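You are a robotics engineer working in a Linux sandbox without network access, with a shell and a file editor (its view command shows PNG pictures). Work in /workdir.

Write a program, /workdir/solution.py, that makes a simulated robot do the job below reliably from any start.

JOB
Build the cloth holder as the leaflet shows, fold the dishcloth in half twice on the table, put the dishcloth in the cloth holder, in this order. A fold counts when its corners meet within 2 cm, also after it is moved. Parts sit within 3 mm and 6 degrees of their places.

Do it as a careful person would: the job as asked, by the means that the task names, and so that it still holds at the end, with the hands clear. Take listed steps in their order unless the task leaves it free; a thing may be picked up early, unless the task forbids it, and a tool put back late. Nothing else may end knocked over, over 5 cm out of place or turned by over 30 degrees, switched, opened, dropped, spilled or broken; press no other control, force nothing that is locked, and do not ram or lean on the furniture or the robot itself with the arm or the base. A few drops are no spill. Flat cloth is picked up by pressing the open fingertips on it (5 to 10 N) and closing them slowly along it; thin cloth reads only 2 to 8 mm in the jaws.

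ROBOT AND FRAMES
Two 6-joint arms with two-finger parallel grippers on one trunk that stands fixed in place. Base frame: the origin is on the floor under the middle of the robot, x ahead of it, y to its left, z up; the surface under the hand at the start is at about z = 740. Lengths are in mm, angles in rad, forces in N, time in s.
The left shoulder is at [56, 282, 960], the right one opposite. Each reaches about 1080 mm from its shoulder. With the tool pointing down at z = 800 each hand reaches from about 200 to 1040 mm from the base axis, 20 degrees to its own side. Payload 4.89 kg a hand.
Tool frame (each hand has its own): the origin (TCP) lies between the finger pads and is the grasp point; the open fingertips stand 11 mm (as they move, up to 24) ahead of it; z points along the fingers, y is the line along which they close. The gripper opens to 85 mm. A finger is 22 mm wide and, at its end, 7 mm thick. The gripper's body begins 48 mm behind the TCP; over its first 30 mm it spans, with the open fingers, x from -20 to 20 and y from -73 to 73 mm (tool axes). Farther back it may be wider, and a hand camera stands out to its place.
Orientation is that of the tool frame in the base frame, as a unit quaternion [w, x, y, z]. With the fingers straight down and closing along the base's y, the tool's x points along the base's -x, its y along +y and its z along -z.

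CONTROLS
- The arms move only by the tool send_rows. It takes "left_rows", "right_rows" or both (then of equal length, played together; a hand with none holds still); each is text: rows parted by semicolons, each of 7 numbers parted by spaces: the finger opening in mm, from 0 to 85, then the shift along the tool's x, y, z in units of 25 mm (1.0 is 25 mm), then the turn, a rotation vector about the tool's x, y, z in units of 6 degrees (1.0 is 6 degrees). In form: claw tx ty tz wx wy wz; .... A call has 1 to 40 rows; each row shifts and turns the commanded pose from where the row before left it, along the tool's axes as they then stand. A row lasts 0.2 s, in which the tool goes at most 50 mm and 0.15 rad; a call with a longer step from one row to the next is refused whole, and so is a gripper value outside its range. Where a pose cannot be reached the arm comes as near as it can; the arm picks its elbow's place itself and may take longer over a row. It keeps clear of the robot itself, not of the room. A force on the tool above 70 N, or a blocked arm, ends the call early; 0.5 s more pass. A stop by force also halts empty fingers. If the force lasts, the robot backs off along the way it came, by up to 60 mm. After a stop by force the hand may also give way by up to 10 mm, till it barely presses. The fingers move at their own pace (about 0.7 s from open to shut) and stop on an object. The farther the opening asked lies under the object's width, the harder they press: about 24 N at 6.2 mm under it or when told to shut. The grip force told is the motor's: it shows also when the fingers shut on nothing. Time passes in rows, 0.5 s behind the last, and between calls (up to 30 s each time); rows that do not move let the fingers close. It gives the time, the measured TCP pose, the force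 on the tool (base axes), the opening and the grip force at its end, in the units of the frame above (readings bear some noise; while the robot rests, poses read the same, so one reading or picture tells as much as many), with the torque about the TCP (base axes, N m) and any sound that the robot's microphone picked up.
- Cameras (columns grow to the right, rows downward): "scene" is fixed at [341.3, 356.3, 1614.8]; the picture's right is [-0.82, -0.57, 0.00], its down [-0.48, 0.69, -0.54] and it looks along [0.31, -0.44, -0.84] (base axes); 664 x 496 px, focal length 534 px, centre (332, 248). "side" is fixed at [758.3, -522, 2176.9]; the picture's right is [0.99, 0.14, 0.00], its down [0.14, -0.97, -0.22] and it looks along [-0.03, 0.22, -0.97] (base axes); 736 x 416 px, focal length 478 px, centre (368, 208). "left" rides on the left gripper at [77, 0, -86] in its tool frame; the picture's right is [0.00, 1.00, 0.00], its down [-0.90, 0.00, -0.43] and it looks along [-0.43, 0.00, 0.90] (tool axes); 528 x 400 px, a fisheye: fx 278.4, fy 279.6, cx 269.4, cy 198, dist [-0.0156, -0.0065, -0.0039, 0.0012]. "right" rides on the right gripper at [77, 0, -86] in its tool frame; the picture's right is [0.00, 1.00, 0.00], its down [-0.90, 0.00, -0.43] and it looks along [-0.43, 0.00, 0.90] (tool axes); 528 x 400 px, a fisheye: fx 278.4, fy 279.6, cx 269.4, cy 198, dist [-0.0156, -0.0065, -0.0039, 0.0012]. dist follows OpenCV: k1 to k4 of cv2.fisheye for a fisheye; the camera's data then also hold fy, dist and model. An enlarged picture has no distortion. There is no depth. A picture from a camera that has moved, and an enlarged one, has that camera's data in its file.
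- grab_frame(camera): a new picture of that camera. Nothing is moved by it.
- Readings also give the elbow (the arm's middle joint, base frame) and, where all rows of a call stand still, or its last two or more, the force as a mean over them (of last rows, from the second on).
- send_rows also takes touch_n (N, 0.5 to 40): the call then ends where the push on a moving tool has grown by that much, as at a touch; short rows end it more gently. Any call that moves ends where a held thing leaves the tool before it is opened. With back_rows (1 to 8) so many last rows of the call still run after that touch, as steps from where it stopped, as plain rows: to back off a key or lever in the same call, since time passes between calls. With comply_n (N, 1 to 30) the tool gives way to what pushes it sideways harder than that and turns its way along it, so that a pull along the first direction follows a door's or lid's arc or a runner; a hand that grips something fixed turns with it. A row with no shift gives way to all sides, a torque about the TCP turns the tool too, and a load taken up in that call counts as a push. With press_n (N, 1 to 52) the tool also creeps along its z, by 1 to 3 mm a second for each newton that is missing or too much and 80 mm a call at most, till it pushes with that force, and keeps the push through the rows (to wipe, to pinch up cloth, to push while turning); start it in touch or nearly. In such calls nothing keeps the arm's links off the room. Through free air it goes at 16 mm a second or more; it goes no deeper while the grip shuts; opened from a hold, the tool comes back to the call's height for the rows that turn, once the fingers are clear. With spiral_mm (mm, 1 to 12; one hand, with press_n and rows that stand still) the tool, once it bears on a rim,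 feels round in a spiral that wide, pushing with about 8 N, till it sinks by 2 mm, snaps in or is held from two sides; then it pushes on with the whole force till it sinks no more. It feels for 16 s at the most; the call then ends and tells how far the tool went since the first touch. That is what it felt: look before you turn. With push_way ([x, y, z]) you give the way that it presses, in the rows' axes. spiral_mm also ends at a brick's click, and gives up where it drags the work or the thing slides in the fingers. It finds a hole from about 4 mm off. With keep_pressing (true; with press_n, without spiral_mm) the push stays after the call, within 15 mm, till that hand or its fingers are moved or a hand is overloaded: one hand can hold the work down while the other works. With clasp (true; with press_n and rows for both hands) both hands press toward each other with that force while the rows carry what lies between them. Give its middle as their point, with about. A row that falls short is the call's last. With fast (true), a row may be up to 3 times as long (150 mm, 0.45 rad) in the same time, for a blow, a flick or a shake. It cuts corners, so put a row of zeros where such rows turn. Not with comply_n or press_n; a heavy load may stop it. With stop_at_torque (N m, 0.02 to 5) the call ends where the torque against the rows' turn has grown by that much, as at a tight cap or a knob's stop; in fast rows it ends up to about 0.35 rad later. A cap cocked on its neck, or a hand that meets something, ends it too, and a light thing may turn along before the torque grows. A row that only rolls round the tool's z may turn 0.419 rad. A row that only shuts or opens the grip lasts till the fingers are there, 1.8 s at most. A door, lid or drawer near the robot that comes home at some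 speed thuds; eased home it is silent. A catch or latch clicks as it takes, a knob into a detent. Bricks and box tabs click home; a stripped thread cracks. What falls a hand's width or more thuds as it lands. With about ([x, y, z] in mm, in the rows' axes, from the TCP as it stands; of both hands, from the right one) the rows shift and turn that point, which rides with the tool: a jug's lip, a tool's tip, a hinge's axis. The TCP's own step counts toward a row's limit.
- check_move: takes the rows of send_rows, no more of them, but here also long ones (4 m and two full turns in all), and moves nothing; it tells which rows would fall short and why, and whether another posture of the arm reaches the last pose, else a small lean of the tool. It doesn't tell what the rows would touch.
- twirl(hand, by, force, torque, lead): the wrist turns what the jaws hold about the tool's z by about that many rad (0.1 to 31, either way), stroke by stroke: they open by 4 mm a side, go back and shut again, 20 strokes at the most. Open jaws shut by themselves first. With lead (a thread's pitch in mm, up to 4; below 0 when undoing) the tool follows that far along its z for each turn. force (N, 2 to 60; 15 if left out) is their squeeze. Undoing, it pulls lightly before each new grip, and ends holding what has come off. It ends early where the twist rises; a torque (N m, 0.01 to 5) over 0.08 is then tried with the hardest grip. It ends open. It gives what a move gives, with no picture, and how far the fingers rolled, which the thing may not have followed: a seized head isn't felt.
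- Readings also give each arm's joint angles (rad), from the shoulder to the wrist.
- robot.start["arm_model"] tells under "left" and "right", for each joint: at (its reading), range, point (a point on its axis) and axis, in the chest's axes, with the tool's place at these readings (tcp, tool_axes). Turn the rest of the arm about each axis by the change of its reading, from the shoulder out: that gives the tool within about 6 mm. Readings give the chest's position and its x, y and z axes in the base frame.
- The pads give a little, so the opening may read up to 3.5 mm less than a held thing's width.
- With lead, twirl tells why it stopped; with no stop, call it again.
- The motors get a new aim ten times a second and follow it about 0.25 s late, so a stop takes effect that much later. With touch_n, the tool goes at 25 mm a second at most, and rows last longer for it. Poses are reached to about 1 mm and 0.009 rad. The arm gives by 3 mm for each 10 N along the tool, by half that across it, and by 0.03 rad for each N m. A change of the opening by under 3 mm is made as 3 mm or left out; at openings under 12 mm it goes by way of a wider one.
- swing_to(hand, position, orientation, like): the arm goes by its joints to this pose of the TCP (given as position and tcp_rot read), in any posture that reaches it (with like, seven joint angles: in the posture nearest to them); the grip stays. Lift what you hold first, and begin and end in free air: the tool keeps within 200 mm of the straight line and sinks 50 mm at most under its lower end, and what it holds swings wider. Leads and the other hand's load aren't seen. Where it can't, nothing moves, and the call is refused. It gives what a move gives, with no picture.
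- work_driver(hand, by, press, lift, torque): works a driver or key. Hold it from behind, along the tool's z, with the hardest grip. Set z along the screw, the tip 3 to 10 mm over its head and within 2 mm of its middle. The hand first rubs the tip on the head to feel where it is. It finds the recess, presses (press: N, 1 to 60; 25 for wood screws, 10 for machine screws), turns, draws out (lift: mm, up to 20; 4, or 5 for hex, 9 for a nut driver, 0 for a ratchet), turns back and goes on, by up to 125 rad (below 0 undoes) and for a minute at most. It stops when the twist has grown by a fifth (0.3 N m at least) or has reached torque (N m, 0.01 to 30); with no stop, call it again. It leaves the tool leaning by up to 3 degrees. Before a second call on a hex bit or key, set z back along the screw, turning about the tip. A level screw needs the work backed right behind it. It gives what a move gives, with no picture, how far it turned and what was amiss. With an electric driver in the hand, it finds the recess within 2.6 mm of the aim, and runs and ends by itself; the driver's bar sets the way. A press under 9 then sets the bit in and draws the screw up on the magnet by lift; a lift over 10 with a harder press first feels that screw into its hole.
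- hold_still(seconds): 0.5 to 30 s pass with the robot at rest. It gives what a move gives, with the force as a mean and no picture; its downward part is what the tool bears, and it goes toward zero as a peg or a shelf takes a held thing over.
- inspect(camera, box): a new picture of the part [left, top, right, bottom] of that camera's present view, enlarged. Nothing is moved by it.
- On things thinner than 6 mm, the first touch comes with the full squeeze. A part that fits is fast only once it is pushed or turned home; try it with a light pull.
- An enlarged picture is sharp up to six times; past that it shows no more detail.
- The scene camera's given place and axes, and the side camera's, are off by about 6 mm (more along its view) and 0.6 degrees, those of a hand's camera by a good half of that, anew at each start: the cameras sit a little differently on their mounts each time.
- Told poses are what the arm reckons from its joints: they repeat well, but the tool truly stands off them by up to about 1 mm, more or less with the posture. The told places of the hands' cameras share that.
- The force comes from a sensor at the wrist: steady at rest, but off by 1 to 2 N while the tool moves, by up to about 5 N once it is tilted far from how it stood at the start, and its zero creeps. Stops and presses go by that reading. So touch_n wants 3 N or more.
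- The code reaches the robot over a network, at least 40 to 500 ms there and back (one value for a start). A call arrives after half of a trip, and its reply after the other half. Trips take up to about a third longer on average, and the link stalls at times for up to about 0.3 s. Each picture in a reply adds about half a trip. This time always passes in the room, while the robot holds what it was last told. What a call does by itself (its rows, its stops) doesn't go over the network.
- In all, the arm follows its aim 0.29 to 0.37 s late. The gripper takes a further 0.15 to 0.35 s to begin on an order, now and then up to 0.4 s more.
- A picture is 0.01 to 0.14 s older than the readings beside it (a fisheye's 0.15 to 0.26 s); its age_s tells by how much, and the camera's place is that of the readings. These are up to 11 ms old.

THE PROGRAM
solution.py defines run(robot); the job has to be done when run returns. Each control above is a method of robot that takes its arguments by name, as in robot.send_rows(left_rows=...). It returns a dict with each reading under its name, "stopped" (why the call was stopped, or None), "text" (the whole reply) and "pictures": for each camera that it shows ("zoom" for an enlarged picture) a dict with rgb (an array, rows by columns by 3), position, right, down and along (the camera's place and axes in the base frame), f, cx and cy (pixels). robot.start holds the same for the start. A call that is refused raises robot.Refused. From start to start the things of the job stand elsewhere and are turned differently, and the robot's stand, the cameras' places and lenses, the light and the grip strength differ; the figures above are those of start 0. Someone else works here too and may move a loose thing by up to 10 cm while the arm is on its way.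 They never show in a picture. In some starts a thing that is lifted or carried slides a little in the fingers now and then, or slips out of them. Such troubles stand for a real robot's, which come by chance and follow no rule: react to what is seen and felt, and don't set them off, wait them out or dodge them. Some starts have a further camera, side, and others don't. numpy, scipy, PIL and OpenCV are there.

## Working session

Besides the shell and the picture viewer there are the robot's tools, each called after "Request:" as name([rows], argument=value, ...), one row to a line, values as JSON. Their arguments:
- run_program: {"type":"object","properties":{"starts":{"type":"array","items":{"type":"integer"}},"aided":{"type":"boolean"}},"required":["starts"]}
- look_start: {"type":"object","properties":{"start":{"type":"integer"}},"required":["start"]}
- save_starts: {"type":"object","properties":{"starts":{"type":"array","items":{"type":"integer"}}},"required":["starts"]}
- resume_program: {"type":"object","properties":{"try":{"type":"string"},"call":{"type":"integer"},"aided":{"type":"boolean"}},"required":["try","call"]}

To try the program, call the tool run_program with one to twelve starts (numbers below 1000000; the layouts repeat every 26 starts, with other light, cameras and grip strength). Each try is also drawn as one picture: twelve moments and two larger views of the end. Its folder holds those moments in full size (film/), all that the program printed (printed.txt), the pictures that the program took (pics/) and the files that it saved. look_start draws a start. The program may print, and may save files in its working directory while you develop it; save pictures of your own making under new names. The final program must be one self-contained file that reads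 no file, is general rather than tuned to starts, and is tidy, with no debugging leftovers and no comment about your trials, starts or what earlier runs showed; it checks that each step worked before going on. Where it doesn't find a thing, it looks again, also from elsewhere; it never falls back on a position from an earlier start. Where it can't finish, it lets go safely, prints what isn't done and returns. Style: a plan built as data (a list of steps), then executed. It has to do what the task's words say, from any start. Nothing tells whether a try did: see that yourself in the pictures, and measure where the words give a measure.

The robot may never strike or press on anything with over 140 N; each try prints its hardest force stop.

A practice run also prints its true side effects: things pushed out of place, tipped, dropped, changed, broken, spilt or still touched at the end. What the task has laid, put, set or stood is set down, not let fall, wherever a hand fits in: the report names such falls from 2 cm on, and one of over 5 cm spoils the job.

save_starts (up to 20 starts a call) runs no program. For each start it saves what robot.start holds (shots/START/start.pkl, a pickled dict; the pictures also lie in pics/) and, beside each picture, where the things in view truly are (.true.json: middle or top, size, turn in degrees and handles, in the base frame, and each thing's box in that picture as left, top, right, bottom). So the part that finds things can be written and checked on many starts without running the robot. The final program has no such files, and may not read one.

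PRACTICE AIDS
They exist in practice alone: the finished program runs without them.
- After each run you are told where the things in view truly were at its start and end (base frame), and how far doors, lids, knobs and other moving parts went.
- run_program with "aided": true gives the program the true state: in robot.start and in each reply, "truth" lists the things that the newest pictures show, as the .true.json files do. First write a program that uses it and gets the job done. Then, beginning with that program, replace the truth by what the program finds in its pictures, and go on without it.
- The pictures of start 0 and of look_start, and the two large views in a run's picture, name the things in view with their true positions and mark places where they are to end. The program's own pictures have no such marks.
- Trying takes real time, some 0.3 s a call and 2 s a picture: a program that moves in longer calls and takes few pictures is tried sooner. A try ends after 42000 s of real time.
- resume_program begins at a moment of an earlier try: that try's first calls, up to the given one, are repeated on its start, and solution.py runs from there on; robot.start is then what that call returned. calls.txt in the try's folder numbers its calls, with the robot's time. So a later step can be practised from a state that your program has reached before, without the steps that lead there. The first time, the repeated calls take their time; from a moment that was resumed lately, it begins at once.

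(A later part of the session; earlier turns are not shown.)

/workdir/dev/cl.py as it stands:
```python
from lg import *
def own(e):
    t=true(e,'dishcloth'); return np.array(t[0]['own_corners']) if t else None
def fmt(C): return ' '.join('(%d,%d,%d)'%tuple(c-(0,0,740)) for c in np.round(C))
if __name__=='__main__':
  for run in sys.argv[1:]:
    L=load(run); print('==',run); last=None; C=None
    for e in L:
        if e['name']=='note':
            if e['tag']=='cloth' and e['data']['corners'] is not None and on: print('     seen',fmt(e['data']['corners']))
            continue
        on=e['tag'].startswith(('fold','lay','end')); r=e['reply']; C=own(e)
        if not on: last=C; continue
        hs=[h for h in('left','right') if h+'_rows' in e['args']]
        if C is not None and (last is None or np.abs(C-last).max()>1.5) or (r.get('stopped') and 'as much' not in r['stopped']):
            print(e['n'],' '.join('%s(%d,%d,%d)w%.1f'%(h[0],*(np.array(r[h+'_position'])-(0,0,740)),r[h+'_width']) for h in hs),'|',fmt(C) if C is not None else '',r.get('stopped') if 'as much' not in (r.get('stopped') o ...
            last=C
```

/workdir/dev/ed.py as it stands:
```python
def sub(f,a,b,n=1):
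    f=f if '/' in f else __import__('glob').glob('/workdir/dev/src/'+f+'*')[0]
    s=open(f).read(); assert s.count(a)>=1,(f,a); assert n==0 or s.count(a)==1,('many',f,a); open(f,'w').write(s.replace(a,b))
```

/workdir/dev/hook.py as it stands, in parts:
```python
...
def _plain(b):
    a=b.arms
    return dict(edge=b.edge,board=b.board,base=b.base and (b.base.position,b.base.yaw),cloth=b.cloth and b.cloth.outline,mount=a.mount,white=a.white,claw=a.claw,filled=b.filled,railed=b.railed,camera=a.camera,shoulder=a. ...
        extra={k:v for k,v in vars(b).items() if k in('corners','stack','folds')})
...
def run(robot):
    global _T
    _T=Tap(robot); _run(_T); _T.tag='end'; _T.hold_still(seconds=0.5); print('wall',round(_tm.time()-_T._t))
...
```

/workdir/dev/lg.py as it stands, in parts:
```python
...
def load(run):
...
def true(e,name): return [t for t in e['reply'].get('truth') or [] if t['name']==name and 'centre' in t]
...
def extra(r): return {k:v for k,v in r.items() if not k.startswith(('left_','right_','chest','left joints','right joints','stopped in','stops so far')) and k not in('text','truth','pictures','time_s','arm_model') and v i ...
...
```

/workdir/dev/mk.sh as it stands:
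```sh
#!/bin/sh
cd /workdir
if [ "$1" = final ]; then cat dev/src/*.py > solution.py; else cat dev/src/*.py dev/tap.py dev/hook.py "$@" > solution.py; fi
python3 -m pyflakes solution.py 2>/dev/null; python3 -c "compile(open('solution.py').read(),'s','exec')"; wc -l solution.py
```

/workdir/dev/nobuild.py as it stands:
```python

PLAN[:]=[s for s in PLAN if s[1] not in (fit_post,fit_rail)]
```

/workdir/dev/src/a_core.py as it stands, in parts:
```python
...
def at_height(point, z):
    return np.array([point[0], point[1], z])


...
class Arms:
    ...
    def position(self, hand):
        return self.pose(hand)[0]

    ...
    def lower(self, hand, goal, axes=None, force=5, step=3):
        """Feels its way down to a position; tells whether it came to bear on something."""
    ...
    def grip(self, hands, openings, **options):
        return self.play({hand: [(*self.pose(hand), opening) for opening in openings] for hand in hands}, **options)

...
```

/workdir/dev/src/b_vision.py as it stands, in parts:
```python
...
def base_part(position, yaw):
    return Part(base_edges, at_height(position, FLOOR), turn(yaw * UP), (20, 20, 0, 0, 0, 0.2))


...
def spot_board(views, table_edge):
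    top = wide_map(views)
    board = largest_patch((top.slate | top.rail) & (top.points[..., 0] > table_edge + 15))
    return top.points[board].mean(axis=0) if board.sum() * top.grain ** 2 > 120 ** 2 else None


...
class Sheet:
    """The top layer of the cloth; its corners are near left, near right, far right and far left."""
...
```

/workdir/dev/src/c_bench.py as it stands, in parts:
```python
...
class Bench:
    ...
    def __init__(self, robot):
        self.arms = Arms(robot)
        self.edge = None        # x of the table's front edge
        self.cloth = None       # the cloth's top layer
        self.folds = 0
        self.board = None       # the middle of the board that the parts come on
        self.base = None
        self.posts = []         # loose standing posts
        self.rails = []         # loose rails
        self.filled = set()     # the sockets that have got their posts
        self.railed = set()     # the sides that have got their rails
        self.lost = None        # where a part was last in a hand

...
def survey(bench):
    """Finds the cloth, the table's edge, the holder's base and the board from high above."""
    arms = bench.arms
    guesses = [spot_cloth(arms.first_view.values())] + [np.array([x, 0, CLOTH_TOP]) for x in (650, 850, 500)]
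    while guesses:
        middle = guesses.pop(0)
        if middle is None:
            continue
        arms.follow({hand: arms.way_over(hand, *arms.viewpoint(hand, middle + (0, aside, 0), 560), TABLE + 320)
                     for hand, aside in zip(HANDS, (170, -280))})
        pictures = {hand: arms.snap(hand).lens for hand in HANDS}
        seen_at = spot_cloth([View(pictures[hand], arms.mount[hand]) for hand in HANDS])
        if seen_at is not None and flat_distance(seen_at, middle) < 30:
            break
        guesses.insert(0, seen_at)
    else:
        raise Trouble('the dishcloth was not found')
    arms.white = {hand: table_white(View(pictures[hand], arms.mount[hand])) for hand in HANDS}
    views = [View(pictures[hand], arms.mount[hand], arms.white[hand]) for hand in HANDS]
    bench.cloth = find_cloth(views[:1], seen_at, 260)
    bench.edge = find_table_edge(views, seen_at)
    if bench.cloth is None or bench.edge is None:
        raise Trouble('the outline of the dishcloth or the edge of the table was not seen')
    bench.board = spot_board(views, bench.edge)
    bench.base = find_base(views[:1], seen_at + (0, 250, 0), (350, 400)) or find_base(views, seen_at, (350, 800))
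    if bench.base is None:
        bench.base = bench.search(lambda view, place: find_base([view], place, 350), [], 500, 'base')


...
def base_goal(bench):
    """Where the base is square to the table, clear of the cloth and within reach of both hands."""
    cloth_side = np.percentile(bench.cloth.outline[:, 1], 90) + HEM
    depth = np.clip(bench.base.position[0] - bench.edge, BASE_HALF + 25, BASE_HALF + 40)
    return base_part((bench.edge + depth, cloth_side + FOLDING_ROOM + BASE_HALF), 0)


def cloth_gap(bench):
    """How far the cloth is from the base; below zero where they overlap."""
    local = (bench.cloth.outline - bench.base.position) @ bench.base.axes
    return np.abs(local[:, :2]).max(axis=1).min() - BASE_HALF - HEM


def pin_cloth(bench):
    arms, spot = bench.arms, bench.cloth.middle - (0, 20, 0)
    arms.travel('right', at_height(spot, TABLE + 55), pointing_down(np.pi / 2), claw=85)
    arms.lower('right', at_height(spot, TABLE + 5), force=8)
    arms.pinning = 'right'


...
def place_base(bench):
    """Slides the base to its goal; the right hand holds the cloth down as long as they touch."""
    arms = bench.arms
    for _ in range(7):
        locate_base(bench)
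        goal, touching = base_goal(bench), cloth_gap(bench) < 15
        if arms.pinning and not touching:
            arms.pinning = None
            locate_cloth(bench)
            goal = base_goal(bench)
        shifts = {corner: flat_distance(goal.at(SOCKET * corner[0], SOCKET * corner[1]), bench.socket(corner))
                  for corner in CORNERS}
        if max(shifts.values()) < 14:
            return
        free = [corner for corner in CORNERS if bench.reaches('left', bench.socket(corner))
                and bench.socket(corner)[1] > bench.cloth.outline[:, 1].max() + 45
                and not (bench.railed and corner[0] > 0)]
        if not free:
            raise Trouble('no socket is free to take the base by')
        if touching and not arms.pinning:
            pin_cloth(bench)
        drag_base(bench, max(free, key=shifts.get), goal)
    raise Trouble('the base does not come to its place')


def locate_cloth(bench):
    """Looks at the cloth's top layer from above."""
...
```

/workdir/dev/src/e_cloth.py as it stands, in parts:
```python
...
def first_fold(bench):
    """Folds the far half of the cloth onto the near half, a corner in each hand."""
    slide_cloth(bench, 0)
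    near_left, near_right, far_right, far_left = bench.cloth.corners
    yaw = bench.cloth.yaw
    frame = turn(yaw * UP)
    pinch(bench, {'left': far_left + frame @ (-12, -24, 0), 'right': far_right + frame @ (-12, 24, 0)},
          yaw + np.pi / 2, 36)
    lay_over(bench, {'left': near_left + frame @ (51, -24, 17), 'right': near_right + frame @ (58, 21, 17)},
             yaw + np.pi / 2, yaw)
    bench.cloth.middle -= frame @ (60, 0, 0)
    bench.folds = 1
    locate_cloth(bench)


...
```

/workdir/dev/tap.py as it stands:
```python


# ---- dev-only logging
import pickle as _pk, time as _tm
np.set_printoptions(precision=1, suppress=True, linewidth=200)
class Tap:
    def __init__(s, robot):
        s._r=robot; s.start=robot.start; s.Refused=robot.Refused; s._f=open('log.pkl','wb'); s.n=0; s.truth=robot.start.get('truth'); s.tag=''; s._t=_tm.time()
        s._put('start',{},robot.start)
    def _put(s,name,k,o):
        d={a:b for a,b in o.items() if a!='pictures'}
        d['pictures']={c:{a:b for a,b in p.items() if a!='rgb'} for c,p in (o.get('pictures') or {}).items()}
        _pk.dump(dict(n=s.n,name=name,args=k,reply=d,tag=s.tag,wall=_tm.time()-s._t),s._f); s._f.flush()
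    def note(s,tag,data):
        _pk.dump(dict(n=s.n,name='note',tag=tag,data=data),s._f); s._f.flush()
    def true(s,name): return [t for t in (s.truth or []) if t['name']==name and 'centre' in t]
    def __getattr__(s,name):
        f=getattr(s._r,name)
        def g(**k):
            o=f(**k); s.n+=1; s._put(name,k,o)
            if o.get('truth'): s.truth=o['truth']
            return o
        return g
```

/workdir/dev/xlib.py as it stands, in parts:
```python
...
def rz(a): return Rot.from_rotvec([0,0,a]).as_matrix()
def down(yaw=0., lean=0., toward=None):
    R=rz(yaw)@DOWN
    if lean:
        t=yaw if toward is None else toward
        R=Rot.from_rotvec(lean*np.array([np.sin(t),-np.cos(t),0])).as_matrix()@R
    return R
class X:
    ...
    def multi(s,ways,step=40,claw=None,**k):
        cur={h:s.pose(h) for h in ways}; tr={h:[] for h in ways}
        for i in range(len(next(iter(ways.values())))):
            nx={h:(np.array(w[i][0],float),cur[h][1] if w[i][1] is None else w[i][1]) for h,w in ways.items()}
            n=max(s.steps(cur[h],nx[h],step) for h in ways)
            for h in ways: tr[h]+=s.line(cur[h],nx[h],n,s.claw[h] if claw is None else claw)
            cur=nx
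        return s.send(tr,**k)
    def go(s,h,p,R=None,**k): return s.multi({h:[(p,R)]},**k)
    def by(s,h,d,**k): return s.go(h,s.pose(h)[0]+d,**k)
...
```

```bash
cd /workdir
cat > dev/res.py <<'E'
import sys,subprocess; sys.path.insert(0,'/workdir/dev')
from lg import *
L=load(sys.argv[1]); step=sys.argv[2]
for i,e in enumerate(L):
    if e['name']=='note' and e['tag']=='state' and next(x for x in L[i:] if x['name']!='note')['tag'].startswith(step): break
else: raise SystemExit('no step')
s=L[0]['reply']; s={k:v for k,v in s.items() if k not in('truth','text')}
open('/workdir/dev/shim.py','w').write(f'''
_S=_pk.loads({e['data']!r}); _START=_pk.loads({pickle.dumps(s)!r})
PLAN[:]=PLAN[[p[0].startswith({step!r}) for p in PLAN].index(True):]
_Bench=Bench
def Bench(robot):
    for p in _START['pictures'].values(): p['rgb']=np.zeros((400,528,3))
    robot.start=_START; b=_Bench(robot); a=b.arms; a.reading=robot.hold_still(seconds=0.5)
    b.edge,b.board,b.filled,b.railed=_S['edge'],_S['board'],_S['filled'],_S['railed']
    b.base=base_part(*_S['base']); b.cloth=Sheet(_S['cloth']); a.mount,a.white,a.claw=_S['mount'],_S['white'],_S['claw']
    b.home=base_goal(b)
    vars(b).update(_S['extra'])
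    if _S.get('home'): b.home=base_part(*_S['home'])
    return b
''')
subprocess.run(['/workdir/dev/mk.sh','dev/shim.py',*sys.argv[3:]])
print('resume',os.path.basename(e['run']),'call',e['n'])
E
cd dev; python3 - <<'E'
from ed import sub
sub('./hook.py',"cloth=b.cloth and","home=b.home and (b.home.position,b.home.yaw),cloth=b.cloth and")
sub('c_',"        self.base = None\n","        self.base = None\n        self.home = None        # where the base is to stand\n")
sub('c_',"    bench.board = spot_board(views, bench.edge)\n","    bench.board, bench.home = spot_board(views, bench.edge), base_goal(bench)\n")
sub('c_','''    depth = np.clip(bench.base.position[0] - bench.edge, BASE_HALF + 25, BASE_HALF + 40)
    return base_part((bench.edge + depth, cloth_side''','''    return base_part((bench.edge + BASE_HALF + 35, cloth_side''')
sub('c_','''    arms.lower('right', at_height(spot, TABLE + 5), force=8)
''','''    arms.lower('right', at_height(spot, TABLE + 5))
    arms.grip(['right'], [85] * 4, press_n=25, keep_pressing=True)
''')
sub('c_','''        goal, touching = base_goal(bench), cloth_gap(bench) < 15
        if arms.pinning and not touching:
            arms.pinning = None
            locate_cloth(bench)
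            goal = base_goal(bench)
''','')
sub('c_','''the right hand holds the cloth down as long as they touch."""
    arms = bench.arms''','''the right hand holds the cloth down if they touch."""
    arms, goal = bench.arms, bench.home''')
sub('c_','''        if max(shifts.values()) < 14:
''','''        if max(shifts.values()) < 14:
            arms.pinning = None
''')
sub('c_',"if touching and not","if cloth_gap(bench) < 15 and not")
sub('e_',"far_left + frame @ (-12, -24, 0), 'right': far_right + frame @ (-12, 24, 0)},\n          yaw + np.pi / 2, 36)","far_left + frame @ (-18, -24, 0), 'right': far_right + frame @ (-18, 24, 0)},\n          yaw + np.pi / 2, 46)")
sub('e_',"(51, -24, 17)","(52, -24, 17)"); sub('e_',"(58, 21, 17)","(52, 24, 17)")
E
cd ..; python3 dev/res.py 019_start40 slide dev/nobuild.py
```

```text
1327 solution.py
resume 019_start40 call 6
```

```bash
cd /workdir; cat > dev/fast.py <<'E'

PLAN[:]=[s for s in PLAN if s[1] not in (fit_post,fit_rail,stow_cloth) and s[2:]!=('left',)]
E
dev/mk.sh dev/fast.py
```

```text
1314 solution.py
```

Request:
run_program(starts=[43,2,40,47], aided=true)

```text
start 43: the program ran to its end; ended at 172 s after 78 calls; force stops 0; side effects: none; picture: runs/021_start43/film.png
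truly, at the start (base frame, mm): cloth holder middle [869.0, 203.0, 754.0], turned -94.0 degrees; corner post middle [712.0, -346.0, 784.0], turned -95.0 degrees; corner post middle [772.0, -352.0, 784.0], turned -95.0 degrees; corner post middle [832.0, -357.0, 784.0], turned -95.0 degrees; corner post middle [891.0, -362.0, 784.0], turned -95.0 degrees; holder rail middle [737.0, -608.0, 753.0], turned -140.0 degrees; holder rail middle [792.0, -469.0, 757.0], turned -95.0 degrees; holder rail middle [796.0, -414.0, 757.0], turned -95.0 degrees; dishcloth middle [806.0, -131.0, 743.0], its own corners [[651.0, 27.0, 743.0], [648.0, -275.0, 745.0], [952.0, -283.0, 743.0], [954.0, 19.0, 743.0]], 100% lying open; table top [995.0, -140.0, 740.0], turned 90.0 degrees; cloth holder top [869.0, 203.0, 754.0], turned -94.0 degrees; rail board middle [794.0, -439.0, 750.0], turned -95.0 degrees
truly, at the end (base frame, mm): cloth holder middle [753.0, 186.0, 754.0], turned -90.0 degrees; corner post middle [712.0, -346.0, 784.0], turned -95.0 degrees; corner post middle [772.0, -352.0, 784.0], turned -95.0 degrees; corner post middle [832.0, -357.0, 784.0], turned -95.0 degrees; corner post middle [891.0, -362.0, 784.0], turned -95.0 degrees; holder rail middle [737.0, -608.0, 753.0], turned -140.0 degrees; holder rail middle [792.0, -469.0, 757.0], turned -95.0 degrees; holder rail middle [796.0, -414.0, 757.0], turned -95.0 degrees; dishcloth middle [681.0, -198.0, 753.0], its own corners [[617.0, -261.0, 763.0], [617.0, -272.0, 743.0], [601.0, -269.0, 749.0], [607.0, -275.0, 754.0]], 29% lying open; table top [995.0, -140.0, 740.0], turned 90.0 degrees; cloth holder top [753.0, 186.0, 754.0], turned -90.0 degrees; rail board middle [794.0, -439.0, 750.0], turned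 -95.0 degrees
slide the base clear of the dishcloth: a move was stopped in row 14 (left hand): the held thing left the tool; the commanded pose is now the measured one
slide the base clear of the dishcloth: a move was stopped in row 10 (left hand): the held thing left the tool; the commanded pose is now the measured one
wall 324

start 2: the program ran to its end; ended at 119 s after 51 calls; force stops 0; side effects: none; picture: runs/021_start2/film.png
truly, at the start (base frame, mm): cloth holder middle [641.0, 167.0, 754.0], turned -88.0 degrees; corner post middle [505.0, -355.0, 784.0], turned -90.0 degrees; corner post middle [565.0, -355.0, 784.0], turned -90.0 degrees; corner post middle [625.0, -355.0, 784.0], turned -90.0 degrees; corner post middle [685.0, -355.0, 784.0], turned -90.0 degrees; holder rail middle [576.0, -589.0, 747.0], turned 81.0 degrees; holder rail middle [595.0, -470.0, 757.0], turned -90.0 degrees; holder rail middle [595.0, -415.0, 757.0], turned -90.0 degrees; dishcloth middle [606.0, -131.0, 743.0], its own corners [[451.0, 28.0, 743.0], [448.0, -274.0, 745.0], [752.0, -283.0, 743.0], [754.0, 19.0, 743.0]], 100% lying open; table top [795.0, -140.0, 740.0], turned 90.0 degrees; cloth holder top [641.0, 167.0, 754.0], turned -88.0 degrees; rail board middle [595.0, -440.0, 750.0], turned -90.0 degrees; cloth holder leaflet middle [924.0, -44.0, 873.0], turned -79.0 degrees
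truly, at the end (base frame, mm): cloth holder middle [555.0, 189.0, 754.0], turned -89.0 degrees; corner post middle [505.0, -355.0, 784.0], turned -90.0 degrees; corner post middle [565.0, -355.0, 784.0], turned -90.0 degrees; corner post middle [625.0, -355.0, 784.0], turned -90.0 degrees; corner post middle [685.0, -355.0, 784.0], turned -90.0 degrees; holder rail middle [576.0, -589.0, 747.0], turned 81.0 degrees; holder rail middle [595.0, -470.0, 757.0], turned -90.0 degrees; holder rail middle [595.0, -415.0, 757.0], turned -90.0 degrees; dishcloth middle [491.0, -139.0, 746.0], its own corners [[421.0, 15.0, 743.0], [426.0, -287.0, 744.0], [410.0, -283.0, 753.0], [417.0, 13.0, 752.0]], 53% lying open; table top [795.0, -140.0, 740.0], turned 90.0 degrees; cloth holder top [555.0, 189.0, 754.0], turned -89.0 degrees; rail board middle [595.0, -440.0, 750.0], turned -90.0 degrees; red t-shirt middle [695.0, 567.0, 742.0], its own corners (two of the hem, then the upper outer ends) [[529.0, 335.0, 742.0], [860.0, 335.0, 742.0], [947.0, 681.0, 743.0], [442.0, 681.0, 743.0]], the middle of its top edge [695.0, 769.0, 742.0], 100% lying open
fold the dishcloth in half: a hand did not reach its place
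letting go: a hand did not reach its place
fold the dishcloth in half: a hand did not reach its place
letting go: a hand did not reach its place
fold the dishcloth in half: a hand did not reach its place
letting go: a hand did not reach its place
fold the dishcloth in half: a hand did not reach its place
letting go: a hand did not reach its place
Not done: fold the dishcloth in half; fold it in half again
wall 217

start 40: the program ran to its end; ended at 185 s after 87 calls; force stops 0; side effects: none; picture: runs/021_start40/film.png
truly, at the start (base frame, mm): cloth holder middle [607.0, 98.0, 754.0], turned -84.0 degrees; corner post middle [555.0, -405.0, 784.0], turned -90.0 degrees; corner post middle [615.0, -405.0, 784.0], turned -90.0 degrees; corner post middle [675.0, -405.0, 784.0], turned -90.0 degrees; corner post middle [735.0, -405.0, 784.0], turned -90.0 degrees; holder rail middle [635.0, -653.0, 752.0], turned -114.0 degrees; holder rail middle [645.0, -520.0, 757.0], turned -90.0 degrees; holder rail middle [645.0, -465.0, 757.0], turned -90.0 degrees; dishcloth middle [655.0, -179.0, 743.0], its own corners [[502.0, -25.0, 757.0], [497.0, -321.0, 745.0], [800.0, -332.0, 743.0], [803.0, -30.0, 743.0]], 100% lying open; table top [845.0, -190.0, 740.0], turned 90.0 degrees; cloth holder top [607.0, 98.0, 754.0], turned -84.0 degrees; rail board middle [645.0, -490.0, 750.0], turned -90.0 degrees; cloth holder leaflet middle [977.0, -221.0, 873.0], turned -69.0 degrees
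truly, at the end (base frame, mm): cloth holder middle [595.0, 140.0, 754.0], turned -85.0 degrees; corner post middle [555.0, -405.0, 784.0], turned -90.0 degrees; corner post middle [615.0, -405.0, 784.0], turned -90.0 degrees; corner post middle [675.0, -405.0, 784.0], turned -90.0 degrees; corner post middle [735.0, -405.0, 784.0], turned -90.0 degrees; holder rail middle [635.0, -653.0, 752.0], turned -114.0 degrees; holder rail middle [645.0, -520.0, 757.0], turned -90.0 degrees; holder rail middle [645.0, -465.0, 757.0], turned -90.0 degrees; dishcloth middle [531.0, -178.0, 747.0], its own corners [[464.0, -24.0, 743.0], [459.0, -324.0, 744.0], [454.0, -323.0, 751.0], [461.0, -29.0, 753.0]], 52% lying open; table top [845.0, -190.0, 740.0], turned 90.0 degrees; cloth holder top [595.0, 140.0, 754.0], turned -85.0 degrees; rail board middle [645.0, -490.0, 750.0], turned -90.0 degrees; red t-shirt middle [745.0, 516.0, 742.0], its own corners (two of the hem, then the upper outer ends) [[578.0, 285.0, 742.0], [911.0, 285.0, 742.0], [997.0, 631.0, 743.0], [493.0, 631.0, 743.0]], the middle of its top edge [745.0, 719.0, 742.0], 100% lying open
calibrate the right camera: a move was stopped in row 3 (right hand): the held thing left the tool; the commanded pose is now the measured one
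fold the dishcloth in half: a hand did not reach its place
letting go: a hand did not reach its place
fold the dishcloth in half: a hand did not reach its place
letting go: a hand did not reach its place
fold the dishcloth in half: a hand did not reach its place
letting go: a hand did not reach its place
fold the dishcloth in half: a hand did not reach its place
letting go: a hand did not reach its place
Not done: fold the dishcloth in half; fold it in half again
wall 544

start 47: the program ran to its end; ended at 186 s after 66 calls; force stops 0; side effects: none; picture: runs/021_start47/film.png
truly, at the start (base frame, mm): cloth holder middle [696.0, 200.0, 754.0], turned -66.0 degrees; corner post middle [605.0, -205.0, 784.0], turned -90.0 degrees; corner post middle [665.0, -205.0, 784.0], turned -90.0 degrees; corner post middle [725.0, -205.0, 784.0], turned -90.0 degrees; corner post middle [785.0, -205.0, 784.0], turned -90.0 degrees; holder rail middle [695.0, -375.0, 757.0], turned -90.0 degrees; holder rail middle [695.0, -320.0, 757.0], turned -90.0 degrees; holder rail middle [544.0, -283.0, 747.0], turned -1.0 degrees; dishcloth middle [706.0, 21.0, 749.0], its own corners [[553.0, 175.0, 748.0], [548.0, -118.0, 745.0], [850.0, -130.0, 743.0], [851.0, 162.0, 779.0]], 100% lying open; table top [895.0, 10.0, 740.0], turned 90.0 degrees; cloth holder top [696.0, 200.0, 754.0], turned -66.0 degrees; rail board middle [695.0, -290.0, 750.0], turned -90.0 degrees; red t-shirt middle [795.0, 717.0, 742.0], its own corners (two of the hem, then the upper outer ends) [[628.0, 485.0, 742.0], [961.0, 485.0, 742.0], [1047.0, 831.0, 743.0], [542.0, 831.0, 743.0]], the middle of its top edge [795.0, 919.0, 742.0], 100% lying open
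truly, at the end (base frame, mm): cloth holder middle [654.0, 341.0, 754.0], turned -91.0 degrees; corner post middle [605.0, -205.0, 784.0], turned -90.0 degrees; corner post middle [665.0, -205.0, 784.0], turned -90.0 degrees; corner post middle [725.0, -205.0, 784.0], turned -90.0 degrees; corner post middle [785.0, -205.0, 784.0], turned -90.0 degrees; holder rail middle [695.0, -375.0, 757.0], turned -90.0 degrees; holder rail middle [695.0, -320.0, 757.0], turned -90.0 degrees; holder rail middle [544.0, -283.0, 747.0], turned -1.0 degrees; dishcloth middle [585.0, -39.0, 753.0], its own corners [[510.0, -98.0, 760.0], [521.0, -113.0, 743.0], [504.0, -108.0, 746.0], [510.0, -114.0, 752.0]], 28% lying open; table top [895.0, 10.0, 740.0], turned 90.0 degrees; cloth holder top [654.0, 341.0, 754.0], turned -91.0 degrees; rail board middle [695.0, -290.0, 750.0], turned -90.0 degrees; red t-shirt middle [795.0, 717.0, 742.0], its own corners (two of the hem, then the upper outer ends) [[628.0, 485.0, 742.0], [961.0, 485.0, 742.0], [1047.0, 831.0, 743.0], [542.0, 831.0, 743.0]], the middle of its top edge [795.0, 919.0, 742.0], 100% lying open; cloth holder leaflet middle [1020.0, 84.0, 873.0], turned -91.0 degrees
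calibrate the right camera: a move was stopped in row 3 (right hand): the held thing left the tool; the commanded pose is now the measured one
wall 551
```

```bash
cd /workdir/dev; python3 cl.py 021_start43 021_start2 021_start40 021_start47 | cut -c1-200 | head -90
```

```text
== 021_start43
     seen (648,27,5) (648,-278,5) (957,-283,5) (957,24,5)
55 r(639,-142,20)w70.3 | (597,10,3) (599,-292,5) (903,-294,3) (900,7,3) 
     seen (593,10,5) (598,-295,5) (906,-294,5) (901,10,5)
61 l(882,-11,27)w4.8 r(888,-271,26)w4.5 | (614,10,3) (619,-292,5) (891,-293,3) (884,4,7) 
62 l(632,-13,37)w4.5 r(635,-271,38)w4.5 | (614,10,3) (618,-292,3) (651,-293,21) (643,6,26) 
63 l(631,-13,41)w4.5 r(635,-270,41)w4.5 | (614,10,3) (618,-292,3) (651,-292,23) (641,6,29) 
64 l(631,-13,41)w30.5 r(635,-270,41)w30.5 | (614,10,3) (618,-292,5) (657,-272,32) (620,2,45) 
65 l(571,-13,101)w30.5 r(576,-270,101)w30.5 | (614,10,3) (618,-292,4) (604,-289,15) (603,7,11) 
     seen (601,8,14) (604,-290,14) (764,-302,14) (759,8,14)
71 r(674,-9,29)w10.4 | (633,22,8) (617,-272,4) (602,-268,15) (621,24,19) 
72 r(674,-229,47)w10.1 | (625,-195,36) (617,-272,4) (602,-268,14) (615,-197,47) 
73 r(674,-228,51)w10.1 | (626,-193,42) (617,-272,4) (602,-268,14) (616,-196,53) 
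74 r(675,-229,51)w34.7 | (618,-197,47) (617,-272,4) (601,-268,13) (609,-270,36) 
75 r(675,-288,111)w34.7 | (617,-261,23) (617,-272,3) (601,-269,9) (607,-275,14) 
     seen (623,-117,25) (617,-262,25) (757,-262,25) (761,-124,25)
== 021_start2
     seen (449,28,5) (446,-276,5) (755,-285,5) (758,21,5)
32 r(446,-135,20)w70.5 | (403,15,3) (406,-288,5) (710,-288,3) (706,12,3) 
     seen (401,16,5) (404,-289,5) (712,-290,5) (711,14,5)
38 l(692,-11,26)w6.0 r(695,-266,27)w6.4 | (420,15,3) (426,-287,5) (699,-287,3) (693,10,6) 
39 l(438,-6,38)w5.6 r(441,-264,39)w5.6 | (422,16,3) (426,-287,5) (458,-285,20) (451,14,22) 
40 l(438,-6,38)w29.6 r(441,-264,38)w30.0 | (421,15,3) (426,-287,5) (457,-271,35) (429,9,37) 
41 l(402,-7,45)w29.6 r(411,-264,44)w30.0 | (421,15,3) (426,-287,3) (414,-283,20) (417,13,12) 
43 r(411,-264,53)w30.0 | (421,15,3) (426,-287,4) (410,-283,13) (417,13,12) 
== 021_start40
     seen (485,-110,5) (492,-312,5) (799,-325,5) (775,-20,5)
50 r(533,-208,19)w70.4 | (484,-91,3) (495,-310,5) (797,-324,3) (774,-22,3) 
52 r(488,-169,19)w70.4 | (480,-28,3) (442,-267,5) (735,-335,3) (782,-38,3) 
     seen (477,-28,5) (439,-269,5) (737,-338,5) (785,-36,5)
60 r(503,-157,19)w70.4 | (482,-22,3) (441,-267,5) (735,-335,3) (782,-38,3) 
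62 r(489,-167,19)w70.4 | (483,4,3) (439,-281,5) (733,-333,3) (779,-38,3) 
     seen (480,5,5) (436,-282,5) (735,-335,5) (782,-35,5)
68 r(488,-179,19)w70.7 | (448,-30,3) (445,-322,5) (741,-331,3) (747,-31,3) 
     seen (446,-28,5) (443,-322,5) (745,-331,5) (750,-26,5)
74 l(732,-50,26)w9.0 r(726,-307,26)w8.0 | (463,-25,3) (459,-324,5) (731,-330,3) (735,-33,6) 
75 l(483,-51,39)w4.5 r(482,-298,40)w4.5 | (464,-24,3) (459,-324,5) (498,-320,22) (497,-34,23) 
76 l(483,-51,39)w30.4 r(482,-298,39)w30.4 | (464,-24,3) (459,-324,5) (467,-320,42) (473,-35,39) 
77 l(427,-51,60)w30.4 r(429,-297,51)w30.4 | (464,-24,3) (459,-324,4) (454,-323,11) (461,-29,13) 
== 021_start47
     seen (543,175,5) (547,-118,5) (853,-129,5) (848,176,5)
38 r(545,20,18)w70.8 | (507,171,3) (509,-129,5) (813,-133,3) (810,168,3) 
     seen (506,171,5) (508,-130,5) (816,-135,5) (814,170,5)
44 r(544,18,19)w70.8 | (499,169,3) (503,-132,5) (807,-133,3) (803,167,3) 
     seen (498,169,5) (502,-133,5) (810,-135,5) (807,169,5)
50 l(789,143,27)w6.4 r(792,-111,26)w6.4 | (517,169,3) (523,-133,5) (796,-133,3) (790,165,7) 
51 l(536,145,38)w6.1 r(540,-108,38)w4.3 | (519,169,3) (523,-133,5) (556,-129,21) (549,167,22) 
52 l(536,145,38)w30.4 r(541,-108,38)w30.4 | (518,169,3) (523,-133,5) (526,-121,48) (526,163,36) 
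53 l(476,144,98)w29.9 r(480,-109,97)w30.4 | (518,169,3) (523,-134,4) (507,-129,12) (515,168,13) 
     seen (515,168,14) (507,-129,14) (667,-144,14) (671,165,14)
59 r(588,148,28)w11.3 | (535,186,11) (521,-113,4) (505,-108,12) (532,185,17) 
60 r(579,-72,47)w10.4 | (518,-35,44) (521,-113,4) (504,-108,11) (516,-39,53) 
61 r(579,-70,51)w10.4 | (519,-34,48) (521,-113,4) (504,-108,11) (517,-38,57) 
62 r(579,-70,51)w34.8 | (512,-95,35) (521,-113,4) (504,-108,10) (512,-109,34) 
63 r(578,-131,111)w34.8 | (510,-98,20) (521,-113,3) (504,-108,6) (510,-114,12) 
     seen (529,45,25) (508,-99,25) (660,-108,25) (666,32,25)
```

```bash
cd /workdir/dev; python3 - <<'E'
from lg import *
for run,ns in (('021_start2',(41,42,43)),('021_start40',(77,))):
    for e in load(run):
        if e['name']!='note' and e['n'] in ns: print(e['n'],extra(e['reply']),e['reply']['left_joint angles'],e['reply']['right_joint angles'])
print(load('021_start2')[0]['reply']['arm_model']['left'])
E
python3 lg.py 021_start40 8 40 | cut -c1-200 | sed 's/slide the base cle//'
cat > e14.py <<'E'
def run(robot):
    x=X(robot); t0=time.time()
    def own(tag):
        t=x.true('dishcloth')[0]; C=np.array(t['own_corners']); print(tag,'near',np.int32(C[0,:2]),np.int32(C[1,:2]),'errL',np.int32(C[3]-C[0]),'errR',np.int32(C[2]-C[1]),'top',t['top_z'],'F',x.s['left_wrist_force'],x.s['right_wrist_force']); return C
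    H=['left','right']; sg={'left':-1,'right':1}; R=down(0)
    def stroke(tag,x0,x1,z,op=36,hands=H):
        C=own('before')
        P={h:np.array([C[i][0],C[i][1]+sg[h]*35,740+21+z]) for i,h in enumerate(H) if h in hands}
        x.multi({h:[(P[h]+[x0,0,40],R)] for h in hands},claw=op)
        x.multi({h:[(P[h]+[x0,0,0],R)] for h in hands},step=8); own(' down')
        x.multi({h:[(P[h]+[x1,0,0],R)] for h in hands},step=3); own(' '+tag)
        x.multi({h:[(P[h]+[x1-(3 if x0<0 else 0),0,40],R)] for h in hands},step=10)
    stroke('jog',-40,-13,3)
    stroke('loop back 14',115,130,14)
    stroke('loop back 11',115,130,11)
    stroke('loop fwd 11',130,115,11)
    stroke('loop fwd 14',130,115,14)
    stroke('push loop 11',175,150,11)
    own('end')
    print(time.time()-t0)
E
cat xlib.py e14.py > ../solution.py; python3 - <<'E'
from lg import *
print([ (e['n'],e['tag']) for e in load('021_start47') if e['tag']=='state'])
E
```

```text
41 {'right hand out of reach, approached as far as the arm can': "row 4 (row 4: the arm would meet the robot's body; short by 6.0 mm and 0.0 rad)"} [0.84, 0.588, 0.0, 2.217, 3.231, 2.012, 2.32] [0.086, 0.613, 0.0, 2.787, 3.997, 1.607, -1.503]
42 {} [0.838, 0.316, 0.0, 2.189, 2.93, 2.012, 2.32] [0.086, 0.613, 0.0, 2.786, 3.995, 1.607, -1.503]
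43 {'right hand out of reach, approached as far as the arm can': "row 1 (row 1: the arm would meet the robot's body; short by 10.0 mm and 0.0 rad)"} [0.838, 0.318, 0.0, 2.189, 2.93, 2.012, 2.32] [0.086, 0.56, 0.0, 2.789, 3.946, 1.607, -1.503]
77 {'right hand out of reach, approached as far as the arm can': "row 7 (row 7: the arm would meet the robot's body; short by 10.0 mm and 0.0 rad)"} [0.857, 0.604, 0.0, 2.077, 3.107, 2.009, 2.325] [-0.047, 0.569, 0.0, 2.791, 3.958, 1.548, -1.6]
{'at': [0.17837, 0.02269, 0.0, 1.73067, 1.75301, 1.57062, 0.17837], 'range': [[-2.96706, 2.96706], [-1.65806, 1.95477], [0.0, 0.0], [0.03491, 2.86234], [-1.15192, 4.76475], [-2.96706, 2.96706], [-3.05433, 3.05433]], 'point': [[60.0, 420.0, 0.0], [35.5, 284.2, 0.0], [35.5, 284.2, 0.0], [68.3, 411.4, 424.9], [447.6, 343.0, 353.7], [425.1, 218.0, 353.7], [523.5, 200.3, 253.7]], 'axis': [[0.0, 0.0, -1.0], [0.1774, 0.9841, 0.0], [0.0, 0.0, 0.0], [0.1774, 0.9841, 0.0], [-0.1774, -0.9841, 0.0], [0.9841, -0.1774, -0.0003], [0.0004, 0.0002, 1.0]], 'slides': [False, False, False, False, False, False, False], 'tcp': [523.4, 200.2, 111.6], 'tool_axes': [[-1.0, 0.0, 0.0004], [0.0, 1.0, -0.0002], [-0.0004, -0.0002, -1.0]]}
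9  send 13.0 l[428.7 692.1 959.7] w85.1 F[ 0.6 -0.5  0. ] | t-shirt[745, 516, 742] yNone tNone 
11  send 20.9 r[ 651.5 -200.   754.2] w85.1 F[-0.3 -0.4  2.7] | {'stopped': "stopped in row 17 (right hand): the force on the tool changed by as much as was asked; the commanded pose
15  send 32.0 l[495.5 190.5 780.8] w22.7 F[-0.9  2.3  0.1] | dishcloth[656, -179, 743] yNone tNone 
16  send 34.2 l[496.4 239.7 780.9] w22.7 F[  4.3 -13.4  -0.5] | holder[604, 140, 754] y-88.0 t0 dishcloth[645, -166, 745] yNone tNone 
17  send 35.1 l[495.2 243.7 781. ] w22.7 F[  5.  -13.8  -0.4] | holder[606, 148, 754] y-86.0 t0 dishcloth[646, -165, 745] yNone tNone 
18  send 38.3 l[495.1 240.  781.3] w52.5 F[ 0.2  0.  -0.4] | holder[611, 142, 754] y-82.0 t0 dishcloth[648, -167, 745] yNone tNone 
19  send 41.0 l[ 631.4  143.8 1040.2] w52.5 F[0.2 0.2 0.1] | dishcloth[648, -167, 744] yNone tNone 
25  send 51.7 l[497.4  33.  780.8] w22.7 F[  9.8 -11.8   0.2] | holder[596, 144, 754] y-86.0 t0 dishcloth[643, -165, 745] yNone tNone 
26  send 52.7 l[494.6  35.1 780.6] w22.7 F[  9.5 -15.4   0.2] | holder[595, 145, 754] y-87.0 t0 dishcloth[642, -164, 745] yNone tNone 
27  send 55.4 l[496.4  32.5 781.2] w51.5 F[ 0.4 -0.5  0. ] | holder[598, 136, 754] y-84.0 t0 dishcloth[644, -167, 744] yNone tNone 
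28  send 59.1 l[ 632.2  140.6 1042.8] w51.5 F[-0.2 -0.1  0.2] | holder[598, 135, 754] y-84.0 t0 
33  send 68.4 l[496.   31.8 781.1] w22.7 F[  6.7 -13.9  -0.4] | holder[593, 142, 754] y-86.0 t0 dishcloth[642, -165, 745] yNone tNone 
34  send 69.4 l[495.   35.  780.9] w22.7 F[  7.3 -18.3   0. ] | holder[593, 144, 754] y-87.0 t0 dishcloth[641, -164, 745] yNone tNone 
35  send 71.9 l[496.2  33.2 781.2] w51.5 F[ 0.5 -0.3  0.2] | holder[595, 140, 754] y-85.0 t0 dishcloth[650, -184, 745] yNone tNone 
39 calibrate the righ send 80.4 r[ 650.9 -200.3  836.3] w85.1 F[0.  0.5 0.1] | dishcloth[649, -184, 745] yNone tNone {'stopped': 'stopped in row 3 (right hand): the held thing left the tool; the comma
[(0, 'state'), (3, 'state'), (23, 'state'), (32, 'state'), (56, 'state')]
```

View /workdir/runs/021_start40/film.png

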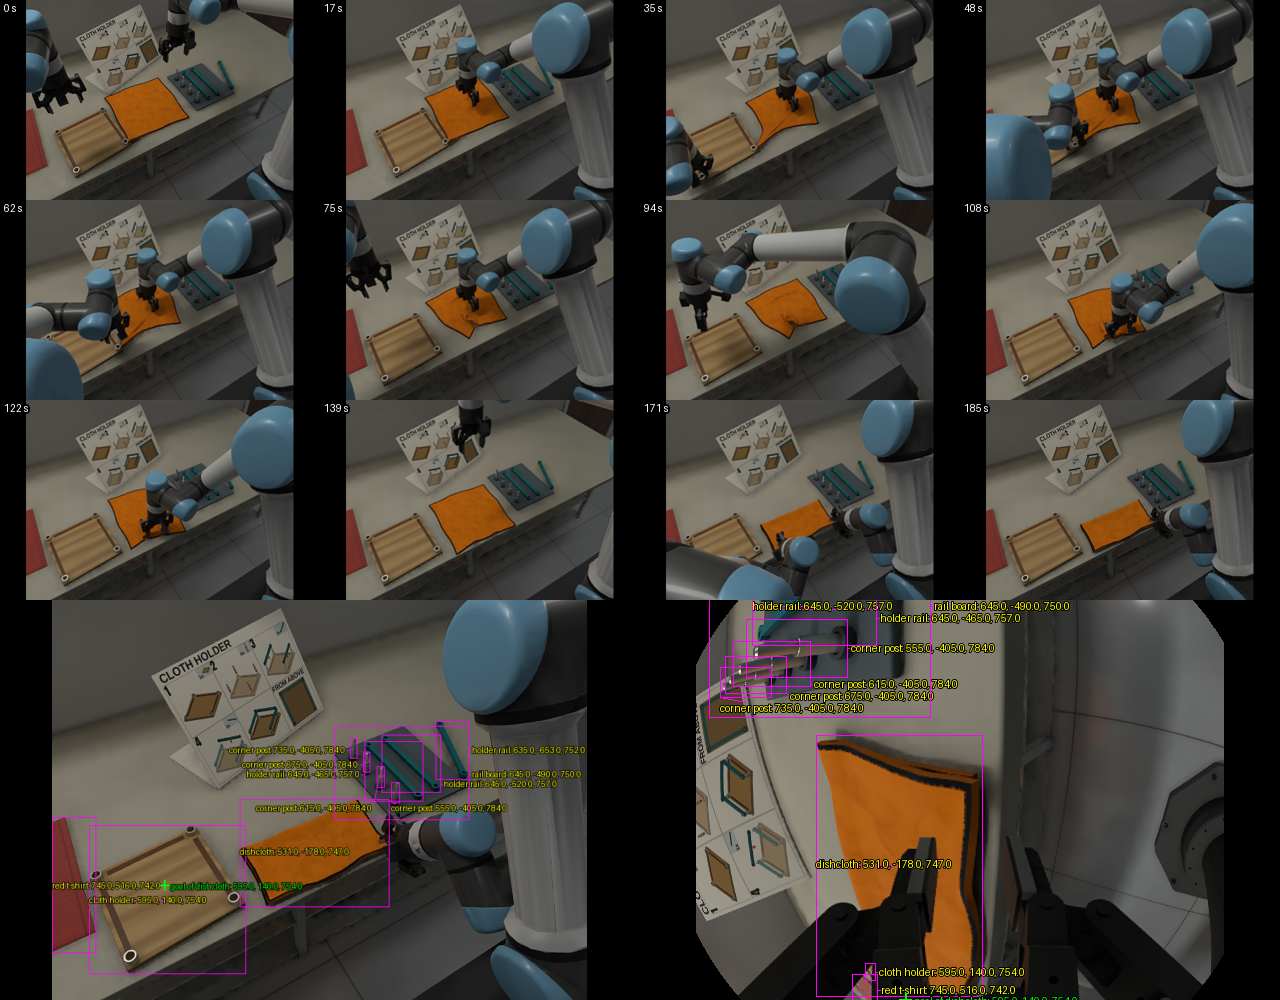

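Request:
resume_program(try="021_start47", call=56, aided=true)

```text
start 47: the program ran to its end; ended at 207 s after 24 calls; force stops 0; side effects: none; picture: runs/022_start47/film.png
truly, at the start (base frame, mm): cloth holder middle [696.0, 200.0, 754.0], turned -66.0 degrees; corner post middle [605.0, -205.0, 784.0], turned -90.0 degrees; corner post middle [665.0, -205.0, 784.0], turned -90.0 degrees; corner post middle [725.0, -205.0, 784.0], turned -90.0 degrees; corner post middle [785.0, -205.0, 784.0], turned -90.0 degrees; holder rail middle [695.0, -375.0, 757.0], turned -90.0 degrees; holder rail middle [695.0, -320.0, 757.0], turned -90.0 degrees; holder rail middle [544.0, -283.0, 747.0], turned -1.0 degrees; dishcloth middle [706.0, 21.0, 749.0], its own corners [[553.0, 175.0, 748.0], [548.0, -118.0, 745.0], [850.0, -130.0, 743.0], [851.0, 162.0, 779.0]], 100% lying open; table top [895.0, 10.0, 740.0], turned 90.0 degrees; cloth holder top [696.0, 200.0, 754.0], turned -66.0 degrees; rail board middle [695.0, -290.0, 750.0], turned -90.0 degrees; red t-shirt middle [795.0, 717.0, 742.0], its own corners (two of the hem, then the upper outer ends) [[628.0, 485.0, 742.0], [961.0, 485.0, 742.0], [1047.0, 831.0, 743.0], [542.0, 831.0, 743.0]], the middle of its top edge [795.0, 919.0, 742.0], 100% lying open
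truly, at the end (base frame, mm): cloth holder middle [654.0, 341.0, 754.0], turned -91.0 degrees; corner post middle [605.0, -205.0, 784.0], turned -90.0 degrees; corner post middle [665.0, -205.0, 784.0], turned -90.0 degrees; corner post middle [725.0, -205.0, 784.0], turned -90.0 degrees; corner post middle [785.0, -205.0, 784.0], turned -90.0 degrees; holder rail middle [695.0, -375.0, 757.0], turned -90.0 degrees; holder rail middle [695.0, -320.0, 757.0], turned -90.0 degrees; holder rail middle [544.0, -283.0, 747.0], turned -1.0 degrees; dishcloth middle [588.0, 15.0, 746.0], its own corners [[515.0, 168.0, 743.0], [521.0, -133.0, 743.0], [511.0, -130.0, 750.0], [518.0, 168.0, 753.0]], 53% lying open; table top [895.0, 10.0, 740.0], turned 90.0 degrees; cloth holder top [654.0, 341.0, 754.0], turned -91.0 degrees; rail board middle [695.0, -290.0, 750.0], turned -90.0 degrees; cloth holder leaflet middle [1020.0, 84.0, 873.0], turned -91.0 degrees
before near [518 169] [ 523 -134] errL [-3 -1 10] errR [-16   5   8] top 759.0 F [0.7, -0.3, -0.6] [0.0, 0.1, -0.6]
 down near [518 169] [ 523 -134] errL [-3 -1 10] errR [-16   5   8] top 759.0 F [0.3, -0.3, -0.3] [0.2, 0.3, -0.3]
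 jog near [519 169] [ 538 -133] errL [-1 -2 10] errR [-15   4   8] top 759.0 F [-0.1, -0.5, -0.3] [-0.2, 0.2, -0.4]
before near [518 169] [ 528 -134] errL [-3 -2 10] errR [-16   5   7] top 759.0 F [1.1, -0.3, -1.0] [0.1, 0.3, -0.2]
 down near [518 169] [ 528 -134] errL [-3 -2 10] errR [-16   5   7] top 757.0 F [0.7, -0.2, -0.1] [0.2, 0.4, 0.9]
 loop back 14 near [525 170] [ 531 -133] errL [ 2  0 10] errR [-11   3   7] top 757.0 F [0.1, -0.7, -0.7] [-0.2, 0.3, -0.3]
before near [525 170] [ 531 -133] errL [ 2  0 10] errR [-11   3   7] top 757.0 F [1.3, 0.0, -0.9] [0.2, 0.2, -0.3]
 down near [525 170] [ 531 -133] errL [ 2  0 10] errR [-11   3   7] top 757.0 F [0.3, 0.1, 0.9] [0.0, 0.1, 0.7]
 loop back 11 near [540 171] [ 544 -132] errL [ 2  0 10] errR [-10   3   7] top 757.0 F [-0.1, -0.4, 0.7] [-0.4, 0.7, 0.5]
before near [540 171] [ 544 -132] errL [ 2  0 10] errR [-10   3   7] top 757.0 F [0.8, 0.0, -0.4] [0.3, 0.3, -0.4]
 down near [540 171] [ 544 -132] errL [ 2  0 10] errR [-10   3   7] top 757.0 F [0.7, 0.0, 2.2] [0.5, 0.6, 0.4]
 loop fwd 11 near [527 170] [ 531 -131] errL [ 2  0 10] errR [-10   3   7] top 758.0 F [1.6, -0.1, 0.1] [0.5, 0.3, 0.3]
before near [527 170] [ 530 -131] errL [ 2  0 10] errR [-9  3  7] top 757.0 F [1.0, -0.2, -0.5] [0.1, 0.5, -0.5]
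 down near [527 170] [ 530 -131] errL [ 2  0 10] errR [-9  3  7] top 757.0 F [1.0, 0.0, -0.3] [0.3, 0.1, 0.2]
 loop fwd 14 near [516 169] [ 521 -133] errL [ 2 -1 10] errR [-10   3   7] top 758.0 F [0.9, 0.0, 0.0] [0.5, 0.7, 0.0]
before near [516 169] [ 521 -133] errL [ 2 -1 10] errR [-10   3   7] top 757.0 F [0.6, -0.2, -0.4] [0.2, 0.6, -0.2]
 down near [516 169] [ 521 -133] errL [ 2 -1 10] errR [-10   3   7] top 757.0 F [0.6, 0.0, -0.8] [0.3, 0.6, 0.0]
 push loop 11 near [516 168] [ 521 -133] errL [ 2  0 10] errR [-10   3   7] top 762.0 F [0.9, -0.3, -0.5] [0.3, 0.3, -0.1]
end near [515 168] [ 521 -133] errL [ 3  0 10] errR [-10   3   7] top 757.0 F [0.3, -0.4, -0.5] [0.4, 0.6, -0.4]
108.72250509262085
```

```bash
cd /workdir
cat > dev/e15.py <<'E'
def run(robot):
    x=X(robot); t0=time.time()
    def st(tag):
        C=np.array(x.true('dishcloth')[0]['own_corners']); b=x.true('cloth holder')[0]; Q=rz(np.radians(b['yaw']+90))
        print(tag,'corner',C[0],'local',(C[0]-b['centre'])@Q,b['centre'],b['yaw'],b['tilt'],'F',x.s['left_wrist_force'],x.s['left_width'],x.s['stopped'] if 'stopped' in x.s else ''); return C,np.array(b['centre']),Q
    C,c,Q=st('start')
    p=C[0]*[1,1,0]+[70,-65,758]
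    s=c+Q@[-104,104,26.5]
    x.multi({'right':[(p+[0,0,130],down(np.pi/2)),(p,down(np.pi/2))],'left':[(s+[0,0,100],Q@down(0)),(s,Q@down(0))]},claw=85)
    x.grip('right',[85]*4,press_n=20,keep_pressing=True)
    x.grip('left',[35,0]); st('grip')
    for d in ([0,15,0],[0,15,20],[-30,15,20],[30,15,20],[0,15,0],[-30,15,0],[-45,15,0],[0,15,0],[30,15,0],[55,15,0],[0,15,0],[0,30,0],[0,42,0],[0,55,0]):
        x.go('left',s+d,Q@down(0),step=8); st(d)
    x.grip('left',[52]); x.grip('right',[80,85]); x.by('right',[0,0,100]); st('end')
E
cat dev/xlib.py dev/e15.py > solution.py
```

```text
(no output)
```

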